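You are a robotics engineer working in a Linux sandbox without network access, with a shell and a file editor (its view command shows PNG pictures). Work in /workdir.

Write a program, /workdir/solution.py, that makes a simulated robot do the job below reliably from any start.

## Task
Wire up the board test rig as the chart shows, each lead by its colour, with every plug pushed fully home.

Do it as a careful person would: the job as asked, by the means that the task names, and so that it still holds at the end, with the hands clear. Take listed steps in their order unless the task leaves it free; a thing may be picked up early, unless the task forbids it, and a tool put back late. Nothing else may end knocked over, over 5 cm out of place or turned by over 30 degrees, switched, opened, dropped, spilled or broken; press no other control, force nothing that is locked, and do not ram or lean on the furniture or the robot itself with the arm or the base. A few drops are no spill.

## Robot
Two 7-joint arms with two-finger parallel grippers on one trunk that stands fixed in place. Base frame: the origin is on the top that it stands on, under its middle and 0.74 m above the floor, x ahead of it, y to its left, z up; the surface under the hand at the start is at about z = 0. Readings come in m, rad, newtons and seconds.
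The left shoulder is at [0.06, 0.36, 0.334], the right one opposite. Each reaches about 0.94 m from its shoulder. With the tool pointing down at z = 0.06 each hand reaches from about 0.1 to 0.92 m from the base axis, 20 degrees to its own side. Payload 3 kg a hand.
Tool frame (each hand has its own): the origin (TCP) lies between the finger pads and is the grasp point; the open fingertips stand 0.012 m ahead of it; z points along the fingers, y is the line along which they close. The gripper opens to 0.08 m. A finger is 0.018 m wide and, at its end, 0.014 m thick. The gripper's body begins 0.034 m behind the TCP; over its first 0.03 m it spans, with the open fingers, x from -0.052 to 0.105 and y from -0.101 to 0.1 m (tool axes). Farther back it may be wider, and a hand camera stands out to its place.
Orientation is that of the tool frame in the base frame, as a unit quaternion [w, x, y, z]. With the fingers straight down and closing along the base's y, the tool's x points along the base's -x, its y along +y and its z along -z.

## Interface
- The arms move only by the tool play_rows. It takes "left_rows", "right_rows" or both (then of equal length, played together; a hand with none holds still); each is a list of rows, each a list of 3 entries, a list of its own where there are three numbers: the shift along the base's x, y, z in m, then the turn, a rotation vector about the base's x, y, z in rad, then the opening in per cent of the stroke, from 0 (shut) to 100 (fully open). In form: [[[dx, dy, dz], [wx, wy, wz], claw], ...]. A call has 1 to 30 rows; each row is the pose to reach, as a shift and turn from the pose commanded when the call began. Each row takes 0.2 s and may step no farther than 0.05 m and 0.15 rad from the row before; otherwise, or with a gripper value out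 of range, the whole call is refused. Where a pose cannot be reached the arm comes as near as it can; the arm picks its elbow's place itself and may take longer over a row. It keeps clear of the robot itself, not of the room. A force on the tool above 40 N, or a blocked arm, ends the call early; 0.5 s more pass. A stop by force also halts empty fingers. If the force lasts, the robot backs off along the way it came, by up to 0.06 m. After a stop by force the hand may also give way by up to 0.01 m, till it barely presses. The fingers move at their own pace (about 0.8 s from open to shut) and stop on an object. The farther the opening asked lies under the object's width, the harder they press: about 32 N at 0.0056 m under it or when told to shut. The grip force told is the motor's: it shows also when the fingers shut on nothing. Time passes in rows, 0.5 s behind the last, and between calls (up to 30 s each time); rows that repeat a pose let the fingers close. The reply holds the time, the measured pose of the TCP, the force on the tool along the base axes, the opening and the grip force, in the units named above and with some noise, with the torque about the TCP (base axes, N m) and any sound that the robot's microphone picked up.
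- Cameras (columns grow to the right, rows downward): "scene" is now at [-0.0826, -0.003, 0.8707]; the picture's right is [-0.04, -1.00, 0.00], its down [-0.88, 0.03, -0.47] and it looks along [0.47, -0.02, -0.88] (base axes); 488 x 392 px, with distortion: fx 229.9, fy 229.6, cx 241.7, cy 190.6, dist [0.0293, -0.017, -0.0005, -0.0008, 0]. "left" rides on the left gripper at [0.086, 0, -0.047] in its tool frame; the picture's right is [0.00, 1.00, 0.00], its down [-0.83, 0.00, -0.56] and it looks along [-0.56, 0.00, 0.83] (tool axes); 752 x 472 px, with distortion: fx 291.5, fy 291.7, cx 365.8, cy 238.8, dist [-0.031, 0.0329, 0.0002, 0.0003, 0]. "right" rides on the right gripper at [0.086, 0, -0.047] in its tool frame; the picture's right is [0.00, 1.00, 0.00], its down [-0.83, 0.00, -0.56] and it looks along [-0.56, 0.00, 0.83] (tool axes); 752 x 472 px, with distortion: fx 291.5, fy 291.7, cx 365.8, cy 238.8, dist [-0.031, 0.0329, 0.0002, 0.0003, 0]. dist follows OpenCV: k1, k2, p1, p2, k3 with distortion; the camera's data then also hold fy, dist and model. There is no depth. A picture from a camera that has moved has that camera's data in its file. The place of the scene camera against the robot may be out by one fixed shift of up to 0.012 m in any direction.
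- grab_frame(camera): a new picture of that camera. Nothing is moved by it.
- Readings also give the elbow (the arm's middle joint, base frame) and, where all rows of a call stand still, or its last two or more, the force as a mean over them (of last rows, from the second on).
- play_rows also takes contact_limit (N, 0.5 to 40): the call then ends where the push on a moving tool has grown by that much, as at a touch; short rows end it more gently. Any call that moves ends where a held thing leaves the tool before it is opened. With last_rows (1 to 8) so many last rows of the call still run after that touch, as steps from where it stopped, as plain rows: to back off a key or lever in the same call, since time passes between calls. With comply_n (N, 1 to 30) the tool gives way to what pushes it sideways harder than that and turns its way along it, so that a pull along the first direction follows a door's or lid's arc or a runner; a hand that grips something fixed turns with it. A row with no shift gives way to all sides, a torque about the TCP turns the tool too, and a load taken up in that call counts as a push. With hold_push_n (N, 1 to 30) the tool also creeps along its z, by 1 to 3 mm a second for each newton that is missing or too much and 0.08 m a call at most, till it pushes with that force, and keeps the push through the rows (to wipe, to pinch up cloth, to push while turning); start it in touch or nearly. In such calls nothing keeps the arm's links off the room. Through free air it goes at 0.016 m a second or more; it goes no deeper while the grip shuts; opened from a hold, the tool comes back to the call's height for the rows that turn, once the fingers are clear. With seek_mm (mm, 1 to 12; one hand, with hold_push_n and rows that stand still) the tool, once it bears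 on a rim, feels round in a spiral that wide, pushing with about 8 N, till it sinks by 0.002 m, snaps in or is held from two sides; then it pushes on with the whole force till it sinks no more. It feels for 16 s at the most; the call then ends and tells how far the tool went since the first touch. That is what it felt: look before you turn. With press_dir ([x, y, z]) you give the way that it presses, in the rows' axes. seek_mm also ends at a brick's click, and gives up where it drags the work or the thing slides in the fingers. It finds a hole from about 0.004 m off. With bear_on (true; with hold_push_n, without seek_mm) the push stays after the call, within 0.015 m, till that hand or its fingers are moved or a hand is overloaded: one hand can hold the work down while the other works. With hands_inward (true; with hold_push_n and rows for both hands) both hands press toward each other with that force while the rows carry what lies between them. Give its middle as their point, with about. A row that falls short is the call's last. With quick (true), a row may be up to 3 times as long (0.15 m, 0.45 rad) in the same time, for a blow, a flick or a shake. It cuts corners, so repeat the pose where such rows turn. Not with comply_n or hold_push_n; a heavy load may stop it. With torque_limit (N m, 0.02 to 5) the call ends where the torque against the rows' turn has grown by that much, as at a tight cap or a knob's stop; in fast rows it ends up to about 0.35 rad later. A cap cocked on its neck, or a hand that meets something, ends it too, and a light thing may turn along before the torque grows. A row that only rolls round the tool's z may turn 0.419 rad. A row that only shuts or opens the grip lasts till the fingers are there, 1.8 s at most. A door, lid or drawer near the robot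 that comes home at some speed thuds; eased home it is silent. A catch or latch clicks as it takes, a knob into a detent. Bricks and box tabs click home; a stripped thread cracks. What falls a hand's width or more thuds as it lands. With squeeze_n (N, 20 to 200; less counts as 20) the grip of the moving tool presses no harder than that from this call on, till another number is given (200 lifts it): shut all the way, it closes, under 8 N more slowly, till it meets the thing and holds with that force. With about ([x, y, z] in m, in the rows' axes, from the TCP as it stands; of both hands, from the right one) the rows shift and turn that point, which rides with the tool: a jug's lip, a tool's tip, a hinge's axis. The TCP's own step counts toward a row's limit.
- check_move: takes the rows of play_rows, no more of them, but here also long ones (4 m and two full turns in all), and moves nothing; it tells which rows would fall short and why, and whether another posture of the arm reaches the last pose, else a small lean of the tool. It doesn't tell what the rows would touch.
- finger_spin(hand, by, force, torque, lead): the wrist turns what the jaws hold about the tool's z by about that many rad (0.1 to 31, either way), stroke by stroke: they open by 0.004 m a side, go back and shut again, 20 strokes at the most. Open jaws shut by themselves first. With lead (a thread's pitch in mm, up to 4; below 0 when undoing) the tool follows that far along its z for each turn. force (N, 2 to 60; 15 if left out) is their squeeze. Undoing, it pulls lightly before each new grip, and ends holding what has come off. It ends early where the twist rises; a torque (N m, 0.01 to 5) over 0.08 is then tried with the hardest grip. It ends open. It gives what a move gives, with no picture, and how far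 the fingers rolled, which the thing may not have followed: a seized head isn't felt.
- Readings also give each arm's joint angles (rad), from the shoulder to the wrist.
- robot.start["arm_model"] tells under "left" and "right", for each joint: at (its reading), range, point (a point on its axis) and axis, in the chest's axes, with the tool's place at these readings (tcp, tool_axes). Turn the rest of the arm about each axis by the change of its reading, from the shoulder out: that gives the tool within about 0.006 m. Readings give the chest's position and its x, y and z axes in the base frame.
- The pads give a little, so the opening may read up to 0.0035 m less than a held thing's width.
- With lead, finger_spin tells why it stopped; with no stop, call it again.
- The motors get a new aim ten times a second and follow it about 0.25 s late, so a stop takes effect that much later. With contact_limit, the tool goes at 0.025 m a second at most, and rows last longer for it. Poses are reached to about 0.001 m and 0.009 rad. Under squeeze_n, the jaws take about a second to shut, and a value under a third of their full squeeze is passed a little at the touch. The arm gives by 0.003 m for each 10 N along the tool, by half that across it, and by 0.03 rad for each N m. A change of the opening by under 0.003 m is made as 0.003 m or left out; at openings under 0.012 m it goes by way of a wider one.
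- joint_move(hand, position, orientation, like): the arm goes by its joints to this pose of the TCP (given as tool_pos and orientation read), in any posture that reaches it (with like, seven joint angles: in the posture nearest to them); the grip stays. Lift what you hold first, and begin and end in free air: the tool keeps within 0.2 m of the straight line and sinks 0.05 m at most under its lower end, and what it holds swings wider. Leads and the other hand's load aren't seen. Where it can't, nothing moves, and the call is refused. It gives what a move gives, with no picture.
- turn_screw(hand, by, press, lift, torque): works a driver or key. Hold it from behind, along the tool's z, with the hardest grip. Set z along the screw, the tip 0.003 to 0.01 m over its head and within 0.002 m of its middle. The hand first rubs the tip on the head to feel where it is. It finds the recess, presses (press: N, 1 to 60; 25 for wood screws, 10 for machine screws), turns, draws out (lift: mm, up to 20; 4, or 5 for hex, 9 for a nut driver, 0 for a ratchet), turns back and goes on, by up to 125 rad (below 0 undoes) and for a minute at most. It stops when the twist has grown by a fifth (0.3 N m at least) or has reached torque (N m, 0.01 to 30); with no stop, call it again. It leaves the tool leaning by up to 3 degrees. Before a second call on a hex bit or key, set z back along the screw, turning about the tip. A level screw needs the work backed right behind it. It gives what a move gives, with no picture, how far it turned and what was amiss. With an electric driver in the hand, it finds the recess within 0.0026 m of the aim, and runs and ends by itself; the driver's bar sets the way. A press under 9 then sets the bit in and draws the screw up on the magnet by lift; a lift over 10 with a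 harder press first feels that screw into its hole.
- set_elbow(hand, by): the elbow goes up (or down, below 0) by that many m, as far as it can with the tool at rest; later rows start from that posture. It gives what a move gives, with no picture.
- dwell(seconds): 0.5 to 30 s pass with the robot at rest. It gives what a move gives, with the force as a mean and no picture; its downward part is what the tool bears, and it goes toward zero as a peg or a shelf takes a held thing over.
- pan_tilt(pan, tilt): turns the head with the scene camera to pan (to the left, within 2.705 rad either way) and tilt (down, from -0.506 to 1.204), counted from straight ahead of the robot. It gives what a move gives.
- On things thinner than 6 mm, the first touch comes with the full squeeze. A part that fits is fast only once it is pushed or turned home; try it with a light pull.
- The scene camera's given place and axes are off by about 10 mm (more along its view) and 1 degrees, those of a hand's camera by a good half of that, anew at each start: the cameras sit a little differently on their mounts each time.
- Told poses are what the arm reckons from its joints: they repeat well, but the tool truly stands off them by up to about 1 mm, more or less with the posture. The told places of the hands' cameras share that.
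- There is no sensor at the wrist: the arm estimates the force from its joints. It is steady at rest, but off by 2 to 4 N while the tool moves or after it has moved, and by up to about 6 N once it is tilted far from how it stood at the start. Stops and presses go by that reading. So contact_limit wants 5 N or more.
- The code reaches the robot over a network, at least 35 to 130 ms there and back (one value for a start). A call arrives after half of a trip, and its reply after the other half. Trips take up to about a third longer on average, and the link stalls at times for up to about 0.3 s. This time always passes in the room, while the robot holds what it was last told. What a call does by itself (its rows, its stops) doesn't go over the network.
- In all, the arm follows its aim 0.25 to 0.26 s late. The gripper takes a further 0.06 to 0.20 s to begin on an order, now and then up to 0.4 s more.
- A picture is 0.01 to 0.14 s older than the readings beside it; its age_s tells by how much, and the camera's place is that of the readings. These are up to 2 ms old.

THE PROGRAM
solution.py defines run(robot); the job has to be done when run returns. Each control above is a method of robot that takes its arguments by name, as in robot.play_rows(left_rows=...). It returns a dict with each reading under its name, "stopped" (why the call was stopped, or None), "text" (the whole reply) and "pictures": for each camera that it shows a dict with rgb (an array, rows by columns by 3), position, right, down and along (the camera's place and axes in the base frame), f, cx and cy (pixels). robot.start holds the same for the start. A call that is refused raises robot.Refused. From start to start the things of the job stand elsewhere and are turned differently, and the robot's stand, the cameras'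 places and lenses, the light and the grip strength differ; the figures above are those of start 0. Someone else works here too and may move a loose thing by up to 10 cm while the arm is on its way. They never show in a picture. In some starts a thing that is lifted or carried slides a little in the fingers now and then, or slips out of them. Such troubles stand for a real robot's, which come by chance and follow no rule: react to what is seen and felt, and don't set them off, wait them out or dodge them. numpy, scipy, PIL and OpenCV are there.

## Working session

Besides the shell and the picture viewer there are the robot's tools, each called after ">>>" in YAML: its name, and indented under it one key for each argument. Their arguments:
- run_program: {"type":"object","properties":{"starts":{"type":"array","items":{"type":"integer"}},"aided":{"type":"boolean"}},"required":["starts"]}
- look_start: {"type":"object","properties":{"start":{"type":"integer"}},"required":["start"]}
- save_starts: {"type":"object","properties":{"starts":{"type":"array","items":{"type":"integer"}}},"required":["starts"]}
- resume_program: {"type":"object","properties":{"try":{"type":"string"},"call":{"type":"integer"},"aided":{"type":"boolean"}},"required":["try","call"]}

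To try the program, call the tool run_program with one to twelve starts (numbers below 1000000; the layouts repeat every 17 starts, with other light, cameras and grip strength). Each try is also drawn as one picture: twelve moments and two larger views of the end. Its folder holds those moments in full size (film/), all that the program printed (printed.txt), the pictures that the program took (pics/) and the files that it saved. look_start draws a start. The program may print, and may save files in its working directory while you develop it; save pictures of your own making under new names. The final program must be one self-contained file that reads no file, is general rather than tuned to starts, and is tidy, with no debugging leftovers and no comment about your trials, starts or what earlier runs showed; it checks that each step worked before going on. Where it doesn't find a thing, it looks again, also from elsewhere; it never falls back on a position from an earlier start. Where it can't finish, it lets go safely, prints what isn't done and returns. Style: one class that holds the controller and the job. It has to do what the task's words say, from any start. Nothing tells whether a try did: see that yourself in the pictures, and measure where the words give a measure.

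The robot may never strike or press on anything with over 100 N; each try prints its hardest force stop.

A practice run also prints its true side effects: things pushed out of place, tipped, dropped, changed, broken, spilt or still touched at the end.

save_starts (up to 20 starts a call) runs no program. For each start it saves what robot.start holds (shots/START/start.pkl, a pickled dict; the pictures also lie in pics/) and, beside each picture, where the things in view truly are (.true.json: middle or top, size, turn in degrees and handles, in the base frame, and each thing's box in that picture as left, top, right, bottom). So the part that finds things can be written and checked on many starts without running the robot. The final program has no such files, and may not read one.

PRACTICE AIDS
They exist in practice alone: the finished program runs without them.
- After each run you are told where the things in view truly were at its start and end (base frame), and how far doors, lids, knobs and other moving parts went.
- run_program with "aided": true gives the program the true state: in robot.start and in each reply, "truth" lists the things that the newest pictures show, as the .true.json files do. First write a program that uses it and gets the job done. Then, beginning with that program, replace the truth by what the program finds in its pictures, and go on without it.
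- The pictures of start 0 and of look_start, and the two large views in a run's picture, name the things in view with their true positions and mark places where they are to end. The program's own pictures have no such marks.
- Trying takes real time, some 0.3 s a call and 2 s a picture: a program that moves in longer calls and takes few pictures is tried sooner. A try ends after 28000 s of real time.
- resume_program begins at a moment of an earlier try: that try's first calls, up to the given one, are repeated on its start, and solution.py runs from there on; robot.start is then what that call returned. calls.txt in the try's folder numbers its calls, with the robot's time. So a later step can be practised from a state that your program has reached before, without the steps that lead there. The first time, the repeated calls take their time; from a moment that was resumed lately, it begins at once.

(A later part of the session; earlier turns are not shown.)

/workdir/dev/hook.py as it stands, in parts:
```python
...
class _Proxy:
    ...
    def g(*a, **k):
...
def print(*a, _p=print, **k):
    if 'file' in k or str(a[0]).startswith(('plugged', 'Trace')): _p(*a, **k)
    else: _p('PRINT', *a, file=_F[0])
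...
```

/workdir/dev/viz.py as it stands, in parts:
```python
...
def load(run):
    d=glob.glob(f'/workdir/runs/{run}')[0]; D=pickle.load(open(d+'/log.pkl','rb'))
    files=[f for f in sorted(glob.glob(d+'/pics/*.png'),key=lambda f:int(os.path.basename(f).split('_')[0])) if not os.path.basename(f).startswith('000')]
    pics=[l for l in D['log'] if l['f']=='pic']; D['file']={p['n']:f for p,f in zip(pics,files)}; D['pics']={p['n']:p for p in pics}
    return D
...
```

View /tmp/m.png

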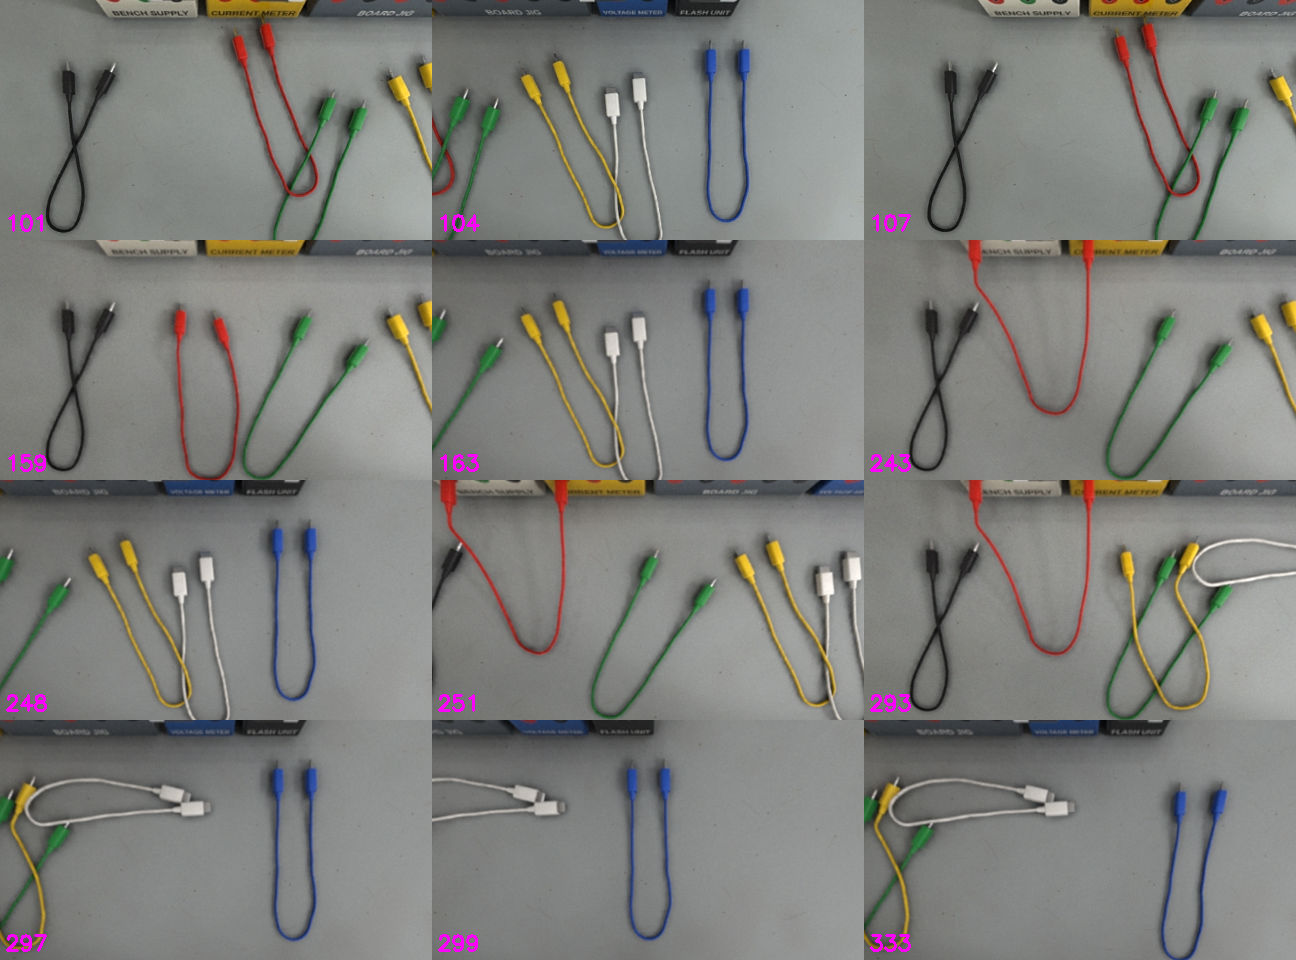

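```bash
cd /workdir; cat dev/t43.py; cat dev/ex7.py; python3 - <<'E'
import sys; sys.path.insert(0,'/workdir/dev')
from viz import *
D=load('018_start58'); p=D['pics'][523]
for t in p['truth']: print(t)
E
```

```text
import re,glob,numpy as np
rows=[]
for d in sorted(glob.glob('/workdir/runs/01[4-7]_*')):
    T=open(d+'/notes.txt').read()
    for blk in T.split('> carry_out')[1:]:
        if '> enter' not in blk: continue
        m=re.search(r'= aim .*\n  truth (.*)',blk)
        if not m: continue
        ts=[(float(z),float(t)) for z,t in re.findall(r'\[.*?,.*?, *(\S+?)\]\), \S+, (\d+)',m.group(1))]
        ts=[t for z,t in ts if z>55]
        b=blk[blk.find('> enter'):]; b=re.split(r'> (?:next_step|let_go|inspect|locate)',b)[0]
        if ts: rows.append((90-ts[0],'!!' in b,'seek' in b or 'clock:' in b,len(re.findall(r'#\d+ play',b[b.find('> push_home'):]))-3))
rows=np.array(rows)
for lo,hi in((0,0),(1,2),(3,4),(5,7),(8,11),(12,16),(17,90)):
    r=rows[(abs(rows[:,0])>=lo)&(abs(rows[:,0])<=hi)]; print(lo,hi,len(r),'fail',int(r[:,1].sum()),'seek',int(r[:,2].sum()),'calls',r[:,3].astype(int)[:25])

def _exp(self):
    self.wiring = CHART
    self.find_rig()
    RigWirer.lift_wanted = lambda s, a, b: True
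    globals()['crossing_leads'] = lambda l, c: ['red'] if c == 'white' and not _ST.__dict__.get('once') else []
    def lp(arm, rig, spot, grasp):
        side, top = inward(arm), HANG_HEIGHT - grasp.behind
        return [(place((spot, rig[1]), [-back, side * aside, max(top - drop, 0.13)]), rig[1] @ fingers_down(0, grasp.tilt))
            for back, aside, drop in ((0.02, 0.02, 0.0), (0.02, 0.02, 0.06), (0.07, 0.025, 0.15), (0.11, 0.035, 0.25), (0.09, 0.07, 0.32))]
    globals()['landing_path'] = lp
    self.attempt(self.advance, 'white'); _ST.once = True
    self.look_down(place(self.rig, [-0.1, -0.15, 0]))
    print([(t['name'], t['centre'], t['yaw'], t['tilt']) for t in _ST.truth if 'white test' in t['name']])
    for k in range(2):
        if self.free_sockets('white'): self.attempt(self.advance, 'white')
    self.look_down(place(self.rig, [-0.1, -0.15, 0]))
    print([(t['name'], t['centre'], t['yaw'], t['tilt']) for t in _ST.truth if 'white test' in t['name']])
RigWirer.run = _exp
{'name': 'black rig lead', 'centre': [0.275, 0.378, 0.003], 'corners': [[0.362, 0.379, 0.007], [0.205, 0.408, 0.002], [0.198, 0.378, 0.002], [0.366, 0.343, 0.006]], 'top_z': 0.007}
{'name': 'black test plug', 'centre': [0.387, 0.333, 0.006], 'size': [0.012, 0.012, 0.052], 'yaw': -117.0, 'tilt': 90, 'foot_top_z': [0.0, 0.012]}
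{'name': 'black test plug', 'centre': [0.386, 0.38, 0.006], 'size': [0.012, 0.012, 0.052], 'yaw': -88.0, 'tilt': 89, 'foot_top_z': [0.0, 0.013]}
{'name': 'red rig lead', 'centre': [0.346, 0.234, 0.023], 'corners': [[0.434, 0.183, 0.04], [0.434, 0.311, 0.039], [0.279, 0.25, 0.002], [0.273, 0.209, 0.013]], 'top_z': 0.04}
{'name': 'red test plug', 'centre': [0.458, 0.311, 0.039], 'size': [0.012, 0.012, 0.052], 'yaw': -112.0, 'tilt': 92, 'foot_top_z': [0.032, 0.047]}
{'name': 'red test plug', 'centre': [0.458, 0.183, 0.04], 'size': [0.012, 0.012, 0.052], 'yaw': -90.0, 'tilt': 90, 'foot_top_z': [0.034, 0.046]}
{'name': 'green rig lead', 'centre': [0.361, -0.105, 0.023], 'corners': [[0.434, -0.185, 0.04], [0.434, -0.054, 0.04], [0.303, -0.071, 0.005], [0.306, -0.098, 0.004]], 'top_z': 0.04}
{'name': 'green test plug', 'centre': [0.458, -0.185, 0.04], 'size': [0.012, 0.012, 0.052], 'yaw': -90.0, 'tilt': 90, 'foot_top_z': [0.034, 0.046]}
{'name': 'green test plug', 'centre': [0.458, -0.054, 0.04], 'size': [0.012, 0.012, 0.052], 'yaw': -90.0, 'tilt': 90, 'foot_top_z': [0.034, 0.046]}
{'name': 'yellow rig lead', 'centre': [0.36, -0.002, 0.027], 'corners': [[0.405, 0.094, 0.073], [0.388, 0.092, 0.074], [0.312, -0.058, 0.016], [0.354, -0.073, 0.006]], 'top_z': 0.074}
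{'name': 'yellow test plug', 'centre': [0.429, 0.093, 0.069], 'size': [0.012, 0.012, 0.052], 'yaw': -90.0, 'tilt': 81, 'foot_top_z': [0.059, 0.079]}
{'name': 'yellow test plug', 'centre': [0.43, 0.052, 0.009], 'size': [0.012, 0.012, 0.052], 'yaw': -36.0, 'tilt': 77, 'foot_top_z': [-0.004, 0.022]}
{'name': 'white rig lead', 'centre': [0.349, -0.174, 0.02], 'corners': [[0.434, -0.257, 0.04], [0.434, -0.09, 0.04], [0.286, -0.154, 0.003], [0.288, -0.193, 0.003]], 'top_z': 0.04}
{'name': 'white test plug', 'centre': [0.455, -0.09, 0.04], 'size': [0.016, 0.01, 0.047], 'yaw': -90.0, 'tilt': 91, 'foot_top_z': [0.035, 0.045]}
{'name': 'white test plug', 'centre': [0.455, -0.257, 0.04], 'size': [0.016, 0.01, 0.047], 'yaw': -91.0, 'tilt': 90, 'foot_top_z': [0.035, 0.045]}
{'name': 'blue rig lead', 'centre': [0.267, -0.324, 0.003], 'corners': [[0.359, -0.312, 0.006], [0.189, -0.3, 0.002], [0.186, -0.328, 0.002], [0.362, -0.359, 0.006]], 'top_z': 0.006}
```

```bash
cd /workdir; cat > dev/t53.py <<'E'
import re,glob,numpy as np,sys
def nums(s): return [float(x) for x in re.findall(r'-?\d+\.?\d*',s)]
rows=[]
for d in sorted(glob.glob('/workdir/runs/01[4-9]_*')):
    T=open(d+'/notes.txt').read()
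    for blk in T.split('> carry_out')[1:]:
        if '> enter' not in blk: continue
        usb='white' in blk[:40]
        m=re.search(r'-> (\[.*?\]) F.*\n   #\d+ PIC\n(?:= socket.*\n)?= aim (\[.*?\]).*\n  truth (.*)\n> enter \(_, .*?, (\[.*?\]) e(\[.*?\])',blk)
        if not m: continue
        tool,sock,hold,e=[np.array(nums(m.group(k))) for k in (1,2,4,5)]
        ts=[nums(x) for x in m.group(3).split('array')[1:]]; ts=[t for t in ts if t[2]>55]
        if not ts: continue
        c=np.array(ts[0][:3]); yaw=np.radians(ts[0][3]); pit=np.radians(ts[0][4]-90)
        L=23.5 if usb else 26
        tip=c+L*np.array([np.cos(pit)*np.cos(yaw),np.cos(pit)*np.sin(yaw),np.sin(pit)])
        b=blk[blk.find('> enter'):]; b=re.split(r'> (?:next_step|let_go|inspect|locate)',b)[0]
        calls=re.findall(r'#(\d+) play_ \w t\d+ (\[.*?\]) -> (\[.*?\]) F (\[.*?\]) g\S+ q(.*)',b)
        st=np.array(nums(calls[2][2])); after=np.array(nums(calls[3][2]))
        off=(tip+st-tool-sock)
        s=f"{d[-11:]} #{calls[3][0]} {'U' if usb else 'B'} pitch {ts[0][4]-90:+.0f} off {off[0]+5:+.1f} {off[1]:+.1f} {off[2]:+.1f} depth {after[0]-st[0]-5:.1f} {'STOP' if 'STOP' in calls[3][4] else '    '} {'seek' if 'clock:' in b or 'seek' in b else ''} {'FAIL' if '!!' in b else ''} n{len(calls)}"
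        rows.append((np.hypot(*off[1:]),s,'STOP' in calls[3][4],after[0]-st[0]-5,usb))
for r in sorted(rows):
    if (r[2] or r[0]>1.8) and not r[4]: print(r[1])
print(len(rows),'banana free',sum(1 for r in rows if not r[2] and not r[4]))
for r in sorted(rows):
    if r[4]: print(r[1][12:],end=' | ')
E
python3 dev/t53.py
```

```text
018_start51 #450 B pitch +0 off +1.2 -0.3 +0.2 depth 4.7 STOP   n22
/015_start2 #220 B pitch +0 off -1.0 -0.6 +0.6 depth -0.3 STOP seek  n9
016_start24 #151 B pitch +1 off +0.3 +1.3 +1.3 depth 3.8        n9
017_start41 #159 B pitch -6 off -0.6 +0.1 -1.8 depth 2.8        n13
017_start18 #275 B pitch -11 off -3.4 +0.1 -1.9 depth 3.1       FAIL n13
017_start48 #378 B pitch +0 off -46.9 +0.8 +2.0 depth 4.0        n9
017_start48 #95 B pitch -3 off +0.4 -1.5 -1.7 depth 5.7        n11
018_start58 #618 B pitch -5 off -1.9 -2.3 +0.2 depth 6.2        n11
018_start51 #412 B pitch -8 off -2.4 -1.2 -2.0 depth 2.1 STOP seek  n21
/015_start3 #538 B pitch +4 off -47.7 -0.6 +2.7 depth -3.0 STOP seek  n22
018_start58 #527 B pitch -9 off -3.5 -0.3 -3.0 depth 3.6 STOP  FAIL n23
017_start18 #317 B pitch -16 off -2.3 +1.2 -3.1 depth 1.9      seek FAIL n22
017_start41 #731 B pitch -13 off -1.7 +0.5 -3.3 depth 2.1      seek FAIL n23
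/015_start1 #802 B pitch -18 off +15.3 -1.1 -4.2 depth 3.4 STOP  FAIL n69
017_start41 #427 B pitch +6 off -53.3 -1.3 +4.4 depth 2.3       FAIL n22
015_start12 #814 B pitch +1 off +4.3 -0.4 +4.7 depth -4.1 STOP seek FAIL n46
017_start41 #789 B pitch -18 off -2.4 +0.9 -4.7 depth 2.8       FAIL n15
015_start12 #985 B pitch +0 off -3.2 -5.1 +0.0 depth 6.0        n9
/015_start1 #490 B pitch -20 off -5.8 -0.0 -5.2 depth 5.1       FAIL n20
015_start12 #1017 B pitch +0 off -47.1 +7.0 -0.1 depth 3.2        n8
017_start46 #278 B pitch +0 off -0.8 +7.8 +0.0 depth 4.0        n9
/015_start3 #585 B pitch -1 off -42.6 -16.0 -0.3 depth 5.0       FAIL n31
017_start48 #327 B pitch -35 off -14.4 +18.5 -3.3 depth 5.0       FAIL n10
018_start51 #525 B pitch +0 off -9.1 -19.0 -1.1 depth 7.4        n9
017_start48 #291 B pitch +4 off -23.8 +25.5 +1.3 depth 4.3        n9
017_start48 #906 B pitch +4 off -19.7 -27.0 +2.3 depth -2.6 STOP seek  n12
163 banana free 119
#418 U pitch +0 off -0.4 -0.1 +0.1 depth 3.1        n9 | #918 U pitch +0 off -2.3 -0.1 +0.1 depth 3.3        n10 | #349 U pitch +0 off -3.0 +0.0 -0.2 depth 3.8        n9 | #92 U pitch +0 off -1.4 +0.2 -0.1 depth 3.9        n8 | #69 U pitch +0 off -1.6 -0.2 +0.2 depth 4.1        n8 | #297 U pitch +0 off -0.2 -0.2 -0.2 depth 1.9      seek  n12 | #245 U pitch +0 off +0.3 +0.3 +0.0 depth 3.8        n9 | #722 U pitch +0 off +0.7 -0.3 +0.1 depth 3.4        n8 | #255 U pitch +0 off +1.3 +0.2 -0.3 depth 1.8        n8 | #181 U pitch +0 off +0.1 -0.1 +0.4 depth 3.7        n8 | #66 U pitch +0 off +0.1 +0.3 -0.4 depth 2.6 STOP   n9 | #229 U pitch +0 off +4.2 +0.1 +0.5 depth -3.2 STOP seek FAIL n17 | #252 U pitch +0 off -1.5 -0.4 -0.4 depth 2.0      seek  n10 | #236 U pitch +0 off -0.9 -0.6 -0.1 depth 3.4        n9 | #228 U pitch +0 off -0.9 -0.2 -0.6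 depth 2.5        n8 | #208 U pitch +0 off +2.8 -0.7 +0.0 depth 1.5 STOP seek  n11 | #121 U pitch +1 off +1.8 -0.6 +0.4 depth -0.3 STOP seek  n12 | #318 U pitch +0 off +1.2 +0.7 +0.3 depth 3.5 STOP   n9 | #225 U pitch +0 off -2.9 +0.7 -0.6 depth 3.7        n11 | #264 U pitch +0 off +0.5 -0.6 +0.7 depth 1.9      seek  n12 | #91 U pitch +0 off +1.2 -0.5 +0.8 depth 1.7      seek  n11 | #917 U pitch +0 off -0.0 -0.3 -0.9 depth 1.6 STOP seek FAIL n58 | #67 U pitch +0 off +0.6 +0.3 -1.0 depth 3.7        n8 | #257 U pitch +0 off -2.1 -0.7 -0.8 depth 3.5      seek  n11 | #285 U pitch +0 off -0.4 -1.1 +0.2 depth 1.5      seek  n11 | #257 U pitch -1 off -0.6 +0.0 -1.2 depth 4.1        n9 | #202 U pitch +0 off +0.5 +0.3 +1.2 depth 1.3      seek  n12 | #229 U pitch +0 off +2.6 -1.3 +0.7 depth -0.5 STOP seek  n11 | #91 U pitch +0 off +1.5 +1.2 +0.9 depth 2.8 STOP   n8 | #389 U pitch +0 off -0.3 -1.5 +0.3 depth 3.2        n8 | #207 U pitch +4 off +0.9 +0.0 +1.7 depth 2.5      seek  n9 | #304 U pitch +0 off -1.3 -0.8 +1.6 depth 2.5      seek  n9 | #266 U pitch +5 off +1.0 +0.0 +1.8 depth 2.7        n8 | #1031 U pitch +0 off -0.7 +0.4 +2.2 depth 0.0 STOP seek FAIL n8 | #282 U pitch +0 off -0.4 -2.6 +0.8 depth 2.1      seek FAIL n11 | #74 U pitch +9 off +0.4 -0.5 +4.5 depth -1.2 STOP seek  n12 | 
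```

```bash
cd /workdir; awk '/#412 /,/#428 /' runs/018_start51/notes.txt | cut -c1-150; echo; awk '/#449 /,/#468 /' runs/018_start51/notes.txt | cut -c1-150; grep -h "clock:" -B1 runs/018_start51/notes.txt | cut -c100-500 | head
```

```text
   #412 play_ l t834 [13. -0.  0.] -> [437.4  53.8  48.8] F [-2.2  0.3  2.7] g11.0 q   STOP stopped in row 11 (left hand): the force on the tool chang
   #413 play_ l t835 [-3.  0. -0.] -> [434.1  54.2  48.6] F [-0.4 -1.1  3. ] g11.0 q    
   #414 play_ l t841 [0. 0. 0.] -> [441.7  54.3  51.2] F [-8.4 -0.8  3.4] g11.0 q   STOP stopped in row 4 (left hand): it sank and bears again, or is 
left_tool_pos: [0.4417, 0.0543, 0.0512]
left_orientation: [0.122, 0.005, 0.993, 0.001]
left_force: [-0.4, -0.9, 1.7]
left_mean force: [-8.38, -0.84, 3.37]
left_ft_torque: [0.01, -0.04, -0.1]
left_finger_gap: 0.011
left_finger_force: 42.3
left_joint angles: [1.058, 0.421, -0.368, 2.512, 
= enter [-740.  170. 1410.]
> level (_, [470.   54.3  39.7] e[ 0.  0. -0.], [-18.1   0.   14. ] e[-180.   -14.6  180. ], [-740.  170. 1410.])
> push_home (_, [470.   54.3  39.7] e[ 0.  0. -0.], [-18.1   0.   14. ] e[-180.   -14.6  180. ], [-740.  170. 1410.])
   #415 play_ l t844 [ 8.4 -0.3  0.6] -> [442.4  54.2  51.4] F [-24.6   3.1   6.3] g11.0 q    
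   #416 play_ l t846 [3.6 0.9 1.5] -> [442.4  54.3  51.5] F [-31.9  -0.6   4.5] g11.0 q    
   #417 play_ l t847 [ 1.5 -0.2  0.9] -> [442.5  54.2  51.5] F [-37.9   0.8   3.8] g11.0 q    
   #418 play_ l t849 [-11.1   0.2   0.7] -> [442.5  54.3  51.4] F [-3.5 -3.6 -6.1] g11.0 q    
   #419 play_ l t851 [ 7.7 -1.1 -4.7] -> [442.6  54.1  51.2] F [-29.2   4.3  11.3] g11.0 q    
   #420 play_ l t853 [2.3 1.2 0.6] -> [442.6  54.1  51.1] F [-33.4   1.1   9.5] g11.0 q    
   #421 play_ l t855 [-9.8  0.3  2.4] -> [442.6  54.2  51. ] F [-4.9 -4.  -1.5] g11.0 q    
   #422 play_ l t857 [ 7.6 -1.2  1.5] -> [442.7  54.2  51.2] F [-26.3   0.9  -0.2] g11.0 q    
   #423 play_ l t859 [3.1 0.2 1.9] -> [442.7  54.2  51.2] F [-33.7  -0.9  -3.8] g11.0 q    
   #424 play_ l t860 [-9.9 -0.3 -1.6] -> [442.7  54.2  51.1] F [-7.7 -1.  -4.2] g11.0 q    
   #425 play_ l t863 [ 7.5 -0.4 -5.9] -> [445.8  53.9  48.5] F [-23.3   2.6   5.3] g11.0 q    
   #426 play_ l t865 [ 4.   0.7 -3. ] -> [451.5  53.8  47.4] F [-17.9   1.6   5.8] g11.0 q  snap  
   #427 play_ l t867 [0. 0. 0.] -> [451.5  53.8  47.3] F [-2.3  0.1  1.1] g21.0 q    
   #428 play_ l t868 [-12.   0.  30.] -> [444.4  54.2  76.3] F [-1.3 -1.9  1.6] g21.0 q    

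   #449 play_ l t902 [ 2.2  0.1 -0.1] -> [429.8 111.4  49.8] F [-0.4  0.5  2.7] g11.0 q    
   #450 play_ l t904 [13. -0.  0.] -> [439.5 111.1  50. ] F [ 1.9 -0.8  3.2] g11.0 q   STOP stopped in row 11 (left hand): the force on the tool chang
= enter [-400.  450. 2740.]
> level (_, [470.  111.2  40.1] e[ 0.  0. -0.], [-17.7  -0.   14.8] e[ 179.9  -15.5 -180. ], [-400.  450. 2740.])
   #451 play_ l t906 [ 0.7 -0.4  0.1] -> [439.5 111.1  50. ] F [ 2.  -0.8  3. ] g11.0 q    
   #452 play_ l t907 [-1.   0.  -3.7] -> [438.4 110.8  46.1] F [ 3.3 -0.1  3.1] g11.0 q    
   #453 play_ l t908 [ 3.8 -0.   0. ] -> [438.5 110.8  46.2] F [-0.3 -0.2  3.5] g11.0 q   STOP stopped in row 5 (left hand): the force on the tool cha
   #454 play_ l t909 [ 0.  -0.2  0.2] -> [438.5 110.8  46.2] F [-0.4 -0.5  3.5] g11.0 q    
   #455 play_ l t911 [-0.5  0.  -3.8] -> [437.6 111.1  46.1] F [-1.6  1.7 13.5] g11.0 q    
   #456 play_ l t912 [ 4.2 -0.   0. ] -> [437.6 111.1  46.1] F [-0.8  0.3  4.9] g11.0 q   STOP stopped in row 5 (left hand): the force on the tool cha
   #457 play_ l t913 [-0.1 -0.   0.6] -> [437.6 111.1  46.1] F [-0.3  0.4  4.9] g11.0 q    
   #458 play_ l t915 [-0.5  0.  -3.9] -> [436.4 110.7  45.6] F [-3.2 -0.6 13.1] g11.0 q    
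   #459 play_ l t916 [ 5.5 -0.   0. ] -> [436.4 110.7  45.6] F [-1.5  0.   8.8] g11.0 q   STOP stopped in row 5 (left hand): the force on the tool cha
> push_home (_, [470.  111.2  40.1] e[ 0.  0. -0.], [-17.7  -0.   14.8] e[ 179.9  -15.5 -180. ], [-400.  450. 2740.])
   #460 play_ l t919 [10.5 -0.1  1.8] -> [436.6 110.6  45.7] F [-34.1   4.1   6.4] g11.0 q    
   #461 play_ l t921 [-10.1   1.1   1.1] -> [436.6 110.7  45.7] F [-3.7 -2.3  3.2] g11.0 q    
   #462 play_ l t924 [ 9.8 -0.8 -2.3] -> [436.7 110.6  45.6] F [-33.9   1.5   9.5] g11.0 q    
   #463 play_ l t925 [-10.1   0.3   2. ] -> [436.6 110.7  45.7] F [-1.  -2.3  3. ] g11.0 q    
   #464 play_ l t928 [10.6 -0.8  2.5] -> [439.5 110.4  47.5] F [-24.5   0.9   3. ] g11.0 q    
   #465 play_ l t930 [3.6 0.1 2.5] -> [444.9 110.4  48.7] F [-18.9  -0.1  -2. ] g11.0 q  snap  
   #466 play_ l t932 [0. 0. 0.] -> [444.9 110.5  48.7] F [ 0.5 -1.4  1.6] g21.0 q    
   #467 play_ l t933 [-12.   0.  30.] -> [438.7 111.   79.9] F [-1.7 -0.8  1.5] g21.0 q    
   #468 play_ l t941 [  0.    0.  170.1] -> [438.2 110.9 250.6] F [-1.2  1.1  1.4] g21.0 q [ 1.8  0.1 -0.9  2.4  2.2 -0.5 -1.4]   

 row 4 (left hand): it sank and bears again, or is held from two sides; the commanded pose is now the measured one clock: 475.8


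 row 4 (left hand): it sank and bears again, or is held from two sides; the commanded pose is now the measured one clock: 841.4
```

```bash
cd /workdir; awk '/#207 /,/#240 /' runs/018_start58/notes.txt | cut -c1-170; grep -n "truth" runs/018_start58/notes.txt | head -0; python3 - <<'E'
import sys; sys.path.insert(0,'/workdir/dev')
from viz import *
D=load('018_start58')
for n,p in D['pics'].items():
    ts=[(t['centre'],t['yaw'],t['tilt']) for t in p['truth'] or [] if t['name']=='red test plug' and t['centre'][1]>0.3]
    if ts: print(n,ts,end='; ')
E
```

```text
   #207 joint r t429  -> [ 419.9 -199.8  350. ] F [ 0.6 -1.5  1. ] g21.2 q [ 2.4  1.  -2.2  2.5  0.8  1.4 -0.2]   
> carry_out (PLUG r <red [382.  251.5   8.3] yaw -31 c1.98> >supply + <at [-21.   0.] yaw 0.0 tilt 0.48 b0 l0 h0> land None cost -1.3)
> take (<red [382.  251.5   8.3] yaw -31 c1.98>, <at [-21.   0.] yaw 0.0 tilt 0.48 b0 l0 h0>)
   #208 joint r t430  -> [406.2 -59.8 283.8] F [0.2 0.2 0.6] g21.2 q [ 2.5  0.9 -1.9  2.4  0.8  1.1  0.3]   
   #209 joint r t432  -> [397.1  44.9 234.3] F [ 0.5 -2.3  1.9] g21.2 q [ 2.4  0.7 -1.5  2.3  0.6  0.9  0.8]   
   #210 REFUSED joint_move it found no way there; nothing moved [379.4 220.1 151.5] [ 1.9  0.8 -0.9  1.7  0.3  0.9  1.5]
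   #211 play_ r t436 [-17.7 175.2 -82.8] -> [378.7 220.2 151.4] F [-1.6 -0.8  0.8] g21.2 q    
   #212 REFUSED joint_move it found no way there; nothing moved [376.  255.1 135. ] [ 1.8  0.9 -0.8  1.6  0.2  1.   1.7]
   #213 play_ r t438 [ -2.7  34.9 -16.4] -> [376.3 255.2 135.4] F [-0.8  0.5  1.4] g21.2 q    
   #214 play_ r t440 [ -0.3  -0.1 -73.4] -> [376.  255.2  62.1] F [-0.4  0.   2. ] g21.2 q    
   #215 PIC
= fit [394.  244.3   8.3] e[ -3.4  -0.1 -30.9] -> [392.5 245.4   7.8] e[  5.4   1.8 -31.4] 50/62
   #216 play_ r t441 [ -1.4   1.1 -26.8] -> [374.5 256.   35.7] F [-0.9  0.   1.3] g21.2 q    
   #217 play_ r t443 [  0.1   0.3 -19.7] -> [374.8 256.2  15. ] F [-0.4  0.8  1.6] g21.2 q    
   #218 play_ r t445 [0. 0. 0.] -> [374.7 256.3  15.1] F [-0.4  0.8  1.7] g12.4 q    
  truth [(array([384., 251.,   7.]), -31.0, 90), (array([458., 183.,  40.]), 0.0, 90)]
   #219 play_ r t449 [ 0.   0.  79.9] -> [374.3 256.   95.5] F [-0.4  1.5  1.4] g12.4 q [ 1.5  0.8 -0.4  1.5 -0.2  0.9  1.9]   
> aim (<red [382.  251.5   8.3] yaw -31 c1.98>, supply +, [-14.6   0.   17.7] e[-179.9  -27.1  180. ])
   #220 play_ r t450 [12.8 18.3 -0.7] -> [387.4 274.4  94.6] F [-0.6 -0.7  1.8] g12.4 q [ 1.5  0.8 -0.4  1.6 -0.3  0.8  1.7]   
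   #221 play_ r t452 [12.5 18.3 -0.5] -> [399.6 292.9  93.9] F [-2.3  1.9  1.1] g12.4 q [ 1.4  0.8 -0.3  1.6 -0.4  0.6  1.5]   
   #222 play_ r t453 [ 23.3  -0.2 -16.8] -> [423.1 292.8  77.6] F [-1.4  0.9  2.7] g12.4 q    
   #223 PIC
= socket_offset [-0.   0.4  0.5]
= aim [469.9 311.1  40.5] e[0. 0. 0.]
  truth [(array([434., 292.,  69.]), 0.0, 90), (array([458., 183.,  40.]), 0.0, 90)]
> enter (_, [469.9 311.1  40.5] e[0. 0. 0.], [-14.6   0.   17.7] e[-179.9  -27.1  180. ])
   #224 play_ r t454 [ 2.8 18.3 -4. ] -> [425.5 310.9  73.1] F [-1.6 -0.7  2.3] g12.4 q    
   #225 play_ r t455 [  2.4   0.2 -23.5] -> [428.5 311.5  49.5] F [-1.7  0.9  2.2] g12.4 q    
   #226 play_ r t456 [ 1.4 -0.4  0.1] -> [430.  310.7  49.6] F [-1.2  0.6  2.2] g12.4 q    
   #227 play_ r t459 [13.  0.  0.] -> [438.9 311.4  49.2] F [-9.1 -0.7  1.4] g12.2 q    
= enter [-1250.   600.  2200.]
> level (_, [469.9 311.1  40.5] e[0. 0. 0.], [-14.6   0.   17.7] e[-179.9  -27.1  180. ], [-1250.   600.  2200.])
   #228 play_ r t460 [-2.4 -0.4 -0.2] -> [439.5 311.5  49.3] F [-3.6  1.6  1.7] g12.2 q    
   #229 play_ r t462 [-0.8 -0.  -3.7] -> [439.1 311.2  45.8] F [-2.2  3.4  0.5] g12.2 q    
   #230 play_ r t463 [3. 0. 0.] -> [439.4 311.3  45.9] F [-8.2  1.8  1.1] g12.1 q    
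   #231 play_ r t464 [-2.1  0.4 -0.3] -> [439.4 311.3  45.8] F [-4.5  2.4  0.8] g12.1 q    
   #232 play_ r t466 [-0.4 -0.  -3.7] -> [438.8 311.3  45. ] F [-5.4 -0.1  7.4] g12.1 q    
   #233 play_ r t467 [3. 0. 0.] -> [438.9 311.4  45. ] F [-12.6  -5.3   8.8] g12.1 q    
   #234 play_ r t468 [-3.4 -1.8  2. ] -> [438.9 311.2  45. ] F [-2.   5.9  1.9] g12.1 q    
> push_home (_, [469.9 311.1  40.5] e[0. 0. 0.], [-14.6   0.   17.7] e[-179.9  -27.1  180. ], [-1250.   600.  2200.])
   #235 play_ r t471 [ 9.9  1.6 -0.1] -> [439.1 311.6  45.1] F [-24.1  -7.5   6.2] g12.0 q    
   #236 play_ r t473 [ 3.9 -2.4  1.2] -> [443.4 311.2  46.4] F [-21.4  -1.6   4.6] g11.8 q    
   #237 play_ r t475 [ 4.8 -0.7  0.7] -> [447.7 311.1  46.7] F [-21.1   1.1   3.1] g11.4 q  snap  
   #238 play_ r t477 [0. 0. 0.] -> [447.6 311.1  46.7] F [-1.9  1.   1.4] g21.4 q    
   #239 play_ r t478 [-12.  -0.  30.] -> [446.3 307.6  75.8] F [-0.1  0.9  1. ] g21.4 q    
   #240 play_ r t485 [  0.    0.  174.2] -> [446.2 307.3 249.9] F [-2.2  1.5  1.9] g21.4 q [ 1.5  0.7 -0.5  1.5 -0.5  0.8  1.5]   
243 [([0.458, 0.311, 0.039], -112.0, 92)]; 248 [([0.458, 0.311, 0.039], -112.0, 92)]; 251 [([0.458, 0.311, 0.039], -112.0, 92)]; 253 [([0.458, 0.311, 0.039], -112.0, 92)]; 256 [([0.458, 0.311, 0.039], -112.0, 92)]; 293 [([0.458, 0.311, 0.039], -112.0, 92)]; 297 [([0.458, 0.311, 0.039], -112.0, 92)]; 299 [([0.458, 0.311, 0.039], -112.0, 92)]; 301 [([0.458, 0.311, 0.039], -112.0, 92)]; 304 [([0.458, 0.311, 0.039], -112.0, 92)]; 317 [([0.458, 0.311, 0.039], -112.0, 92)]; 320 [([0.458, 0.311, 0.039], -112.0, 92)]; 333 [([0.458, 0.311, 0.039], -112.0, 92)]; 336 [([0.458, 0.311, 0.039], -112.0, 92)]; 339 [([0.458, 0.311, 0.039], -112.0, 92)]; 371 [([0.458, 0.311, 0.039], -112.0, 92)]; 376 [([0.458, 0.311, 0.039], -112.0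, 92)]; 385 [([0.458, 0.311, 0.039], -112.0, 92)]; 395 [([0.458, 0.311, 0.039], -112.0, 92)]; 406 [([0.458, 0.311, 0.039], -112.0, 92)]; 414 [([0.458, 0.311, 0.039], -112.0, 92)]; 425 [([0.458, 0.311, 0.039], -112.0, 92)]; 430 [([0.458, 0.311, 0.039], -112.0, 92)]; 433 [([0.458, 0.311, 0.039], -112.0, 92)]; 437 [([0.458, 0.311, 0.039], -112.0, 92)]; 446 [([0.458, 0.311, 0.039], -112.0, 92)]; 457 [([0.458, 0.311, 0.039], -112.0, 92)]; 460 [([0.458, 0.311, 0.039], -112.0, 92)]; 473 [([0.458, 0.311, 0.039], -112.0, 92)]; 479 [([0.458, 0.311, 0.039], -112.0, 92)]; 489 [([0.458, 0.311, 0.039], -112.0, 92)]; 491 [([0.458, 0.311, 0.039], -112.0, 92)]; 502 [([0.458, 0.311, 0.039], -112.0, 92)]; 507 [([0.458, 0.311, 0.039], -112.0, 92)]; 510 [([0.458, 0.311, 0.039], -112.0, 92)]; 513 [([0.458, 0.311, 0.039], -112.0, 92)]; 523 [([0.458, 0.311, 0.039], -112.0, 92)]; 557 [([0.458, 0.311, 0.039], -112.0, 92)]; 559 [([0.458, 0.311, 0.039], -112.0, 92)]; 561 [([0.458, 0.311, 0.039], -112.0, 92)]; 563 [([0.458, 0.311, 0.039], -112.0, 92)]; 567 [([0.458, 0.311, 0.039], -112.0, 92)]; 575 [([0.458, 0.311, 0.039], -112.0, 92)]; 585 [([0.458, 0.311, 0.039], -112.0, 92)]; 602 [([0.458, 0.311, 0.039], -112.0, 92)]; 605 [([0.458, 0.311, 0.039], -112.0, 92)]; 614 [([0.458, 0.311, 0.039], -112.0, 92)]; 628 [([0.458, 0.311, 0.039], -112.0, 92)]; 631 [([0.458, 0.311, 0.039], -112.0, 92)]; 635 [([0.458, 0.311, 0.039], -112.0, 92)]; 647 [([0.458, 0.311, 0.039], -112.0, 92)]; 656 [([0.458, 0.311, 0.039], -112.0, 92)]; 699 [([0.458, 0.311, 0.04], -101.0, 91)]; 704 [([0.458, 0.311, 0.04], -101.0, 91)]; 716 [([0.458, 0.311, 0.04], -95.0, 90)]; 734 [([0.458, 0.311, 0.04], -95.0, 90)]; 745 [([0.458, 0.311, 0.04], -95.0, 90)]; 753 [([0.458, 0.311, 0.04], -95.0, 90)]; 755 [([0.458, 0.311, 0.04], -95.0, 90)];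 757 [([0.458, 0.311, 0.04], -95.0, 90)]; 775 [([0.458, 0.311, 0.04], -95.0, 90)]; 780 [([0.458, 0.311, 0.04], -95.0, 90)]; 791 [([0.458, 0.311, 0.04], -95.0, 90)]; 805 [([0.458, 0.311, 0.04], -95.0, 90)]; 807 [([0.458, 0.311, 0.04], -95.0, 90)]; 809 [([0.458, 0.311, 0.04], -95.0, 90)]; 811 [([0.458, 0.311, 0.04], -95.0, 90)]; 813 [([0.458, 0.311, 0.04], -95.0, 90)]; 815 [([0.458, 0.311, 0.04], -95.0, 90)]; 817 [([0.458, 0.311, 0.04], -95.0, 90)]; 819 [([0.458, 0.311, 0.04], -95.0, 90)]; 821 [([0.458, 0.311, 0.04], -95.0, 90)]; 823 [([0.458, 0.311, 0.04], -95.0, 90)]; 830 [([0.458, 0.311, 0.04], -95.0, 90)]; 832 [([0.458, 0.311, 0.04], -95.0, 90)]; 
```

```bash
cd /workdir; cat > dev/t54.py <<'E'
import re,glob,numpy as np,sys
def nums(s): return [float(x) for x in re.findall(r'-?\d+\.?\d*',s)]
for d in sorted(glob.glob('/workdir/runs/'+sys.argv[1])):
    T=open(d+'/notes.txt').read()
    for blk in T.split('> carry_out')[1:]:
        if '> enter' not in blk: continue
        usb='white' in blk[:40]
        m=re.search(r'-> (\[.*?\]) F.*\n   #\d+ PIC\n(?:= socket.*\n)?= aim (\[.*?\]).*\n(?:  truth (.*)\n)?> enter \(_, .*?, (\[.*?\]) e(\[.*?\])',blk)
        if not m: continue
        tool,sock=[np.array(nums(m.group(k))) for k in (1,2)]
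        ts=[nums(x) for x in (m.group(3) or '').split('array')[1:]]; ts=[t for t in ts if t[2]>55 and abs(t[1]-tool[1])<6]
        b=blk[blk.find('> enter'):]; b=re.split(r'> (?:next_step|let_go|inspect|locate)',b)[0]
        calls=re.findall(r'#(\d+) play_ \w t\d+ (\[.*?\]) -> (\[.*?\]) F (\[.*?\]) g(\S+) q(.*)',b)
        st=np.array(nums(calls[2][2])); f0=nums(calls[2][3])[0]; s=''
        if ts:
            c=np.array(ts[0][:3]); yaw=np.radians(ts[0][3]); pit=np.radians(ts[0][4]-90)
            tip=c+(23.5 if usb else 26)*np.array([np.cos(pit)*np.cos(yaw),np.cos(pit)*np.sin(yaw),np.sin(pit)]); off=(tip+st-tool-sock)
            s=f"p{ts[0][4]-90:+.0f} off {off[0]+5:+.1f} {off[1]:+.1f} {off[2]:+.1f}"
        seq=[]
        for c in calls[3:]:
            seq.append(f"{nums(c[2])[0]-st[0]-5:.1f}/{f0-nums(c[3])[0]:.0f}{'S' if 'sank' in c[5] or 'felt' in c[5] else '!' if 'STOP' in c[5] else ''}")
            if 'snap' in c[5]: seq.append('snap'); break
        print(d[-7:],'#'+calls[3][0],'U' if usb else 'B','g'+calls[3][4],s,' '.join(seq[:12]),'FAIL' if '!!' in b else '')
E
python3 dev/t54.py '018*'; python3 - <<'E'
import sys; sys.path.insert(0,'/workdir/dev')
from viz import *
for r in sorted(glob.glob('/workdir/runs/01[4-9]_*')):
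    D=load(os.path.basename(r)); last={}
    for n,p in D['pics'].items():
        for t in p['truth'] or []:
            if 'test plug' in t['name'] and abs(t['centre'][2]-0.04)<0.003 and t['centre'][0]>D['rigs']['left'][0][0]-0.017:
                k=(t['name'][:3],round(t['centre'][1],2)); a=max(abs(t['yaw']+90),abs(t['tilt']-90))
                if a>3: last.setdefault(k,[]).append((n,t['yaw']+90,t['tilt']-90))
    if last: print(r[-11:],{k:(v[0],v[-1]) for k,v in last.items()})
E
```

```text
start51 #116 B g11.0 p+0 off -0.4 -0.2 +0.4 6.8/5 10.7/21 14.6/25 snap 
start51 #140 B g11.0 p+0 off -0.3 -0.6 +0.1 7.2/4 11.5/14 14.2/15 snap 
start51 #229 U g14.7 p+0 off +2.6 -1.3 +0.7 -0.5/1! -2.4/-1 3.0/8S 3.7/17 7.3/20 snap 
start51 #255 U g15.0 p+0 off +1.3 +0.2 -0.3 1.8/8 6.8/13 snap 
start51 #354 B g11.0 p+0 off +0.1 -0.7 +0.4 6.2/4 12.0/14 13.4/15 snap 
start51 #381 B g10.7 p+0 off +1.0 -0.0 -0.4 6.1/5 9.7/21 13.5/19 snap 
start51 #412 B g11.0 p-8 off -2.4 -1.2 -2.0 2.1/2! -1.2/-0 6.4/8S 7.1/24 7.1/31 7.2/37 7.2/3 7.3/28 7.3/33 7.3/4 7.4/26 7.4/33 
start51 #450 B g11.0 p+0 off +1.2 -0.3 +0.2 4.7/-2! 4.7/-2 3.6/-4 3.7/-0! 3.7/0 2.8/1 2.8/0! 2.8/-0 1.6/3 1.6/1! 1.8/34 1.8/3 
start51 #497 B g11.0 p+0 off +1.0 +0.2 +0.3 6.1/5 11.7/16 snap 
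start51 #525 B g11.0 p+0 off -9.1 -19.0 -1.1 7.4/3 12.8/8 14.6/7 snap 
start51 #565 B g11.0 p+0 off -1.0 +0.8 +0.0 6.6/3 12.5/10 14.0/9 snap 
start51 #600 B g11.0 p+0 off -51.1 +1.5 -0.7 6.0/6 12.4/14 14.1/17 snap 
start58 #191 B g11.2 p+0 off -0.3 -1.0 +0.5 7.0/4 13.2/12 14.7/12 snap 
start58 #227 B g12.2 p+0 off +2.0 -1.2 +0.5 3.9/8 4.5/2 4.1/1 4.4/7 4.4/3 3.8/4 3.9/11 3.9/1 4.1/23 8.4/20 12.7/20 snap 
start58 #389 U g14.8 p+0 off -0.3 -1.5 +0.3 3.2/8 9.6/10 snap 
start58 #418 U g15.2 p+0 off -0.4 -0.1 +0.1 3.1/5 6.4/13 10.7/11 snap 
start58 #450 B g11.2 p+2 off -1.0 +0.1 +0.3 6.8/0 10.3/11 14.9/12 snap 
start58 #495 B g11.2 p-2 off +0.7 +0.6 -1.1 7.5/2 11.3/9 13.2/13 snap 
start58 #527 B g11.2 p-9 off -3.5 -0.3 -3.0 3.6/2! 3.6/1 2.1/0 2.6/1! 2.6/1 1.5/0 1.7/1! 1.7/1 0.9/0 1.2/-0! 2.1/27 3.5/32 FAIL
start58 #579 B g12.4 p+0 off +0.9 +1.2 +0.3 6.5/5 12.6/14 snap 
start58 #618 B g13.0 p-5 off -1.9 -2.3 +0.2 6.2/7 8.9/24 11.4/27 14.7/22 16.1/23 snap 
start58 #660 B g11.2 p+0 off -4.1 +0.4 +0.0 7.1/2 12.1/8 13.0/12 14.6/13 14.7/16 14.8/18 15.0/20 15.0/24 15.0/9 15.0/13 15.0/18 15.1/19 
start58 #720 B g11.2 p+0 off -2.7 -0.6 -0.1 7.2/5 11.8/11 15.0/10 16.4/10 snap 
start58 #761 B g11.2  6.4/5 11.6/11 14.7/13 snap 
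start58 #795 B g11.2  6.6/3 12.1/14 13.0/19 17.1/16 snap 
/015_start1 {('whi', -0.09): ((212, 0.0, -4), (945, 4.0, 2)), ('whi', -0.26): ((336, -4.0, 0), (689, -5.0, -1))}
015_start12 {('gre', -0.09): ((993, 13.0, 0), (1046, 20.0, 0)), ('gre', 0.05): ((1024, 185.0, 0), (1046, 185.0, 0))}
/015_start2 {('whi', -0.14): ((307, -1.0, 4), (325, -1.0, 4))}
/015_start3 {('whi', -0.26): ((347, -4.0, 0), (787, -4.0, 1)), ('gre', -0.18): ((558, 180.0, 1), (787, 180.0, 0)), ('gre', -0.05): ((592, 215.0, -1), (787, 183.0, 0))}
016_start24 {('yel', 0.05): ((183, 180.0, 0), (561, 180.0, 0))}
017_start41 {('red', 0.18): ((500, 180.0, 0), (955, 180.0, 0)), ('red', 0.31): ((533, 180.0, 0), (955, 180.0, 0)), ('yel', 0.11): ((560, 180.0, -1), (955, 180.0, 0)), ('yel', 0.05): ((590, 180.0, 0), (955, 180.0, 0)), ('whi', -0.09): ((832, -4.0, 2), (955, -4.0, 2))}
017_start46 {('yel', 0.21): ((285, 77.0, 0), (438, -30.0, 0))}
017_start48 {('red', 0.08): ((184, 180.0, 0), (1045, 180.0, 1)), ('gre', -0.28): ((303, 127.0, 1), (1045, 5.0, 0)), ('gre', -0.15): ((386, 180.0, 0), (1045, 181.0, 0)), ('whi', -0.36): ((799, -4.0, -3), (1045, -4.0, 0)), ('bla', -0.08): ((916, 268.0, 1), (1045, 268.0, 1))}
018_start51 {('whi', -0.09): ((238, -4.0, -1), (242, -4.0, -1)), ('bla', 0.02): ((538, 12.0, 0), (636, 12.0, 0)), ('blu', -0.02): ((609, 177.0, 0), (621, 177.0, 0))}
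018_start58 {('red', 0.31): ((243, -22.0, 2), (832, -5.0, 0))}
```

```bash
cd /workdir; f(){ awk "/#$2 /,/#$3 /" runs/$1/notes.txt | grep '#' | sed 's/ play_ . t[0-9]*//; s/ q .*STOP.\{30\}/ STOP/' | cut -c1-120; echo; }; f 017_start18 316 334; f 017_start41 730 749
```

```text
   #316 [ 2.1 -0.4  0.4] -> [430.8 111.5  50.1] F [ 1.4 -3.2  1.3] g11.2 q    
   #317 [10.5  0.   0. ] -> [437.7 111.3  49.6] F [-7.4 -3.7  3. ] g11.2 q    
   #318 [-3. -0. -0.] -> [437.7 111.3  49.5] F [-2.5 -2.5  1.9] g11.2 q    
   #319 [0. 0. 0.] -> [441.6 110.7  54.4] F [-6.5 -2.3  1.3] g11.2 STOP: it sank and bears again, or is held from two si
   #320 [8.4 0.3 0. ] -> [442.  111.   54.6] F [-19.3  -7.6   5.9] g11.2 q    
   #321 [ 4.6 -1.3  1.4] -> [442.1 111.   54.7] F [-30.9  -8.7   6.4] g11.2 q    
   #322 [-9.7 -1.7  1.5] -> [442.1 110.5  54.7] F [-1.9  5.9 -5.3] g11.2 q    
   #323 [ 8.5  2.7 -4.4] -> [442.1 110.7  54.7] F [-28.4 -12.2  12.6] g11.2 q    
   #324 [ 1.8 -2.7  1. ] -> [442.1 110.7  54.8] F [-30.7  -5.2   9.3] g11.2 q    
   #325 [-9.6 -0.6  2.4] -> [442.1 110.5  54.7] F [-4.8  4.8 -3.1] g11.2 q    
   #326 [8.5 2.4 1.1] -> [442.3 110.7  54.6] F [-26.7  -6.4   1.2] g11.2 q    
   #327 [ 2.4 -1.   2.4] -> [442.4 110.7  54.7] F [-29.8  -3.5  -2.6] g11.2 q    
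   #328 [ 1.4 -0.1  1.2] -> [442.5 110.8  54.9] F [-34.2  -4.   -3.7] g11.2 q    
   #329 [-10.7  -0.3  -1.5] -> [442.4 110.7  54.8] F [-7.2  3.1 -6.3] g11.2 q    
   #330 [ 8.2  1.9 -6.5] -> [442.4 110.8  54.8] F [-32.6 -11.5  12.9] g11.2 q    
   #331 [-10.2  -2.5   3.5] -> [442.4 110.5  54.7] F [-2.3  5.5 -3.8] g11.2 q    
   #332 [8.2 2.6 2.7] -> [442.5 110.7  55. ] F [-24.1  -7.2  -0.8] g11.2 q    
   #333 [ 3.1 -1.2  3.6] -> [442.6 110.4  55.6] F [-29.1  -4.1  -6.3] g11.2 q    
   #334 [ 1.6 -0.2  1.9] -> [442.9 110.4  56. ] F [-32.4  -1.4 -10.3] g11.2 q    

   #730 [ 1.8 -0.4 -0.3] -> [ 429.3 -149.4   51.9] F [1.7 0.1 1. ] g11.2 q    
   #731 [10.5 -0.   0. ] -> [ 436.4 -149.7   51.8] F [-7.   1.4  1.2] g11.2 q    
   #732 [-3.  0. -0.] -> [ 436.4 -149.7   51.7] F [-2.3  1.3  0.1] g11.2 q    
   #733 [0. 0. 0.] -> [ 440.2 -149.2   55.8] F [-6.6 -0.3 -0.6] g11.2 STOP it sank and bears again, or is held from two 
   #734 [ 8.3 -0.1 -0.5] -> [ 440.5 -149.5   55.9] F [-20.2   8.3   5.9] g11.2 q    
   #735 [4.2 2.5 1.5] -> [ 440.6 -149.5   56. ] F [-28.1   1.2   1.4] g11.2 q    
   #736 [1.8 0.3 0.1] -> [ 440.6 -149.5   56. ] F [-30.8   2.4   2. ] g11.2 q    
   #737 [-9.8  0.7  0.3] -> [ 440.5 -149.2   55.9] F [-7.8 -6.1 -3.7] g11.2 q    
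   #738 [ 8.  -1.9 -3.8] -> [ 440.6 -149.3   55.9] F [-30.3   6.5   8.6] g11.2 q    
   #739 [ 1.2  1.9 -0.1] -> [ 440.6 -149.3   55.9] F [-32.1   2.5   7.9] g11.2 q    
   #740 [-10.1   0.7   2.1] -> [ 440.5 -148.9   55.7] F [-5.  -8.6 -2.5] g11.2 q    
   #741 [ 8.8 -2.6  1.3] -> [ 440.6 -149.1   55.9] F [-28.2   6.5   3.4] g11.2 q    
   #742 [1.8 1.9 3.1] -> [ 440.7 -149.1   56. ] F [-28.5  -0.1  -3.6] g10.9 q    
   #743 [ 1.7 -0.   1. ] -> [ 440.7 -149.1   56. ] F [-32.6  -0.9  -5. ] g10.9 q    
   #744 [-10.3  -0.3  -1.8] -> [ 440.6 -149.    55.9] F [-8.4 -7.3 -6.8] g11.2 q    
   #745 [ 7.8 -2.2 -6.6] -> [ 441.  -150.    55.2] F [-32.7   9.5  11.1] g11.2 q    
   #746 [-10.3   2.8   3. ] -> [ 440.9 -149.2   55.2] F [-2.2 -7.4 -4.5] g11.2 q    
   #747 [ 9.  -2.2  2.5] -> [ 441.  -149.4   55.4] F [-24.4   3.8  -1.7] g10.9 q    
   #748 [3.  1.1 3.4] -> [ 441.1 -149.4   55.5] F [-29.5  -0.1  -7.2] g10.9 q    
   #749 [ 1.4 -0.1  1.7] -> [ 441.1 -149.4   55.6] F [-30.5  -0.7 -10.8] g10.9 q    
```

```bash
cd /workdir; grep -h -B3 "^left_tool_pos\|^right_tool_pos" runs/01[4-8]_*/notes.txt | grep -o "STOP.*" | sed 's/row [0-9]*//; s/left\|right//; s/[0-9.]\+/N/g' | cut -c1-170 | sort | uniq -c; grep -h "\[0. 0. 0.\].*clock" runs/01[4-8]_*/notes.txt | grep -v "it sank" | cut -c1-420 | head -12
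```

```text
     25 STOP stopped in  ( hand): it sank and bears again, or is held from two sides; the commanded pose is now the measured one clock: N
      8 STOP stopped in  ( hand): the force on the tool changed by as much as was asked; the commanded pose now lies on the row's lin 
      6 STOP stopped in  ( hand): the force on the tool changed by as much as was asked; the commanded pose now lies on the row's line 
      1 STOP stopped in  ( hand): the held thing left the tool; the commanded pose is now the measured one clock: N
   #204 play_ l t416 [0. 0. 0.] -> [445.9 -90.6  58.7] F [-8.   1.9 -2.6] g14.8 q    clock: 416.3
   #1033 play_ r t1907 [0. 0. 0.] -> [442.6 -88.2  50.6] F [-6.3 -0.8 -0.2] g8.8 q    clock: 1907.2
   #540 play_ l t1042 [0. 0. 0.] -> [ 434.6 -185.2   53.4] F [-8.1 -0.5 -1.9] g10.5 q    clock: 1041.7
   #545 play_ l t1064 [0. 0. 0.] -> [ 434.7 -187.4   59.8] F [-8.2 -0.  -1.8] g10.5 q    clock: 1064.2
   #284 play_ r t586 [0. 0. 0.] -> [443.3 -87.5  58.3] F [-7.4  0.2  2.1] g0.0 q   STOP stopped in row 4 (right hand): the held thing left the tool; the commanded pose is now the measured one clock: 585.8
```

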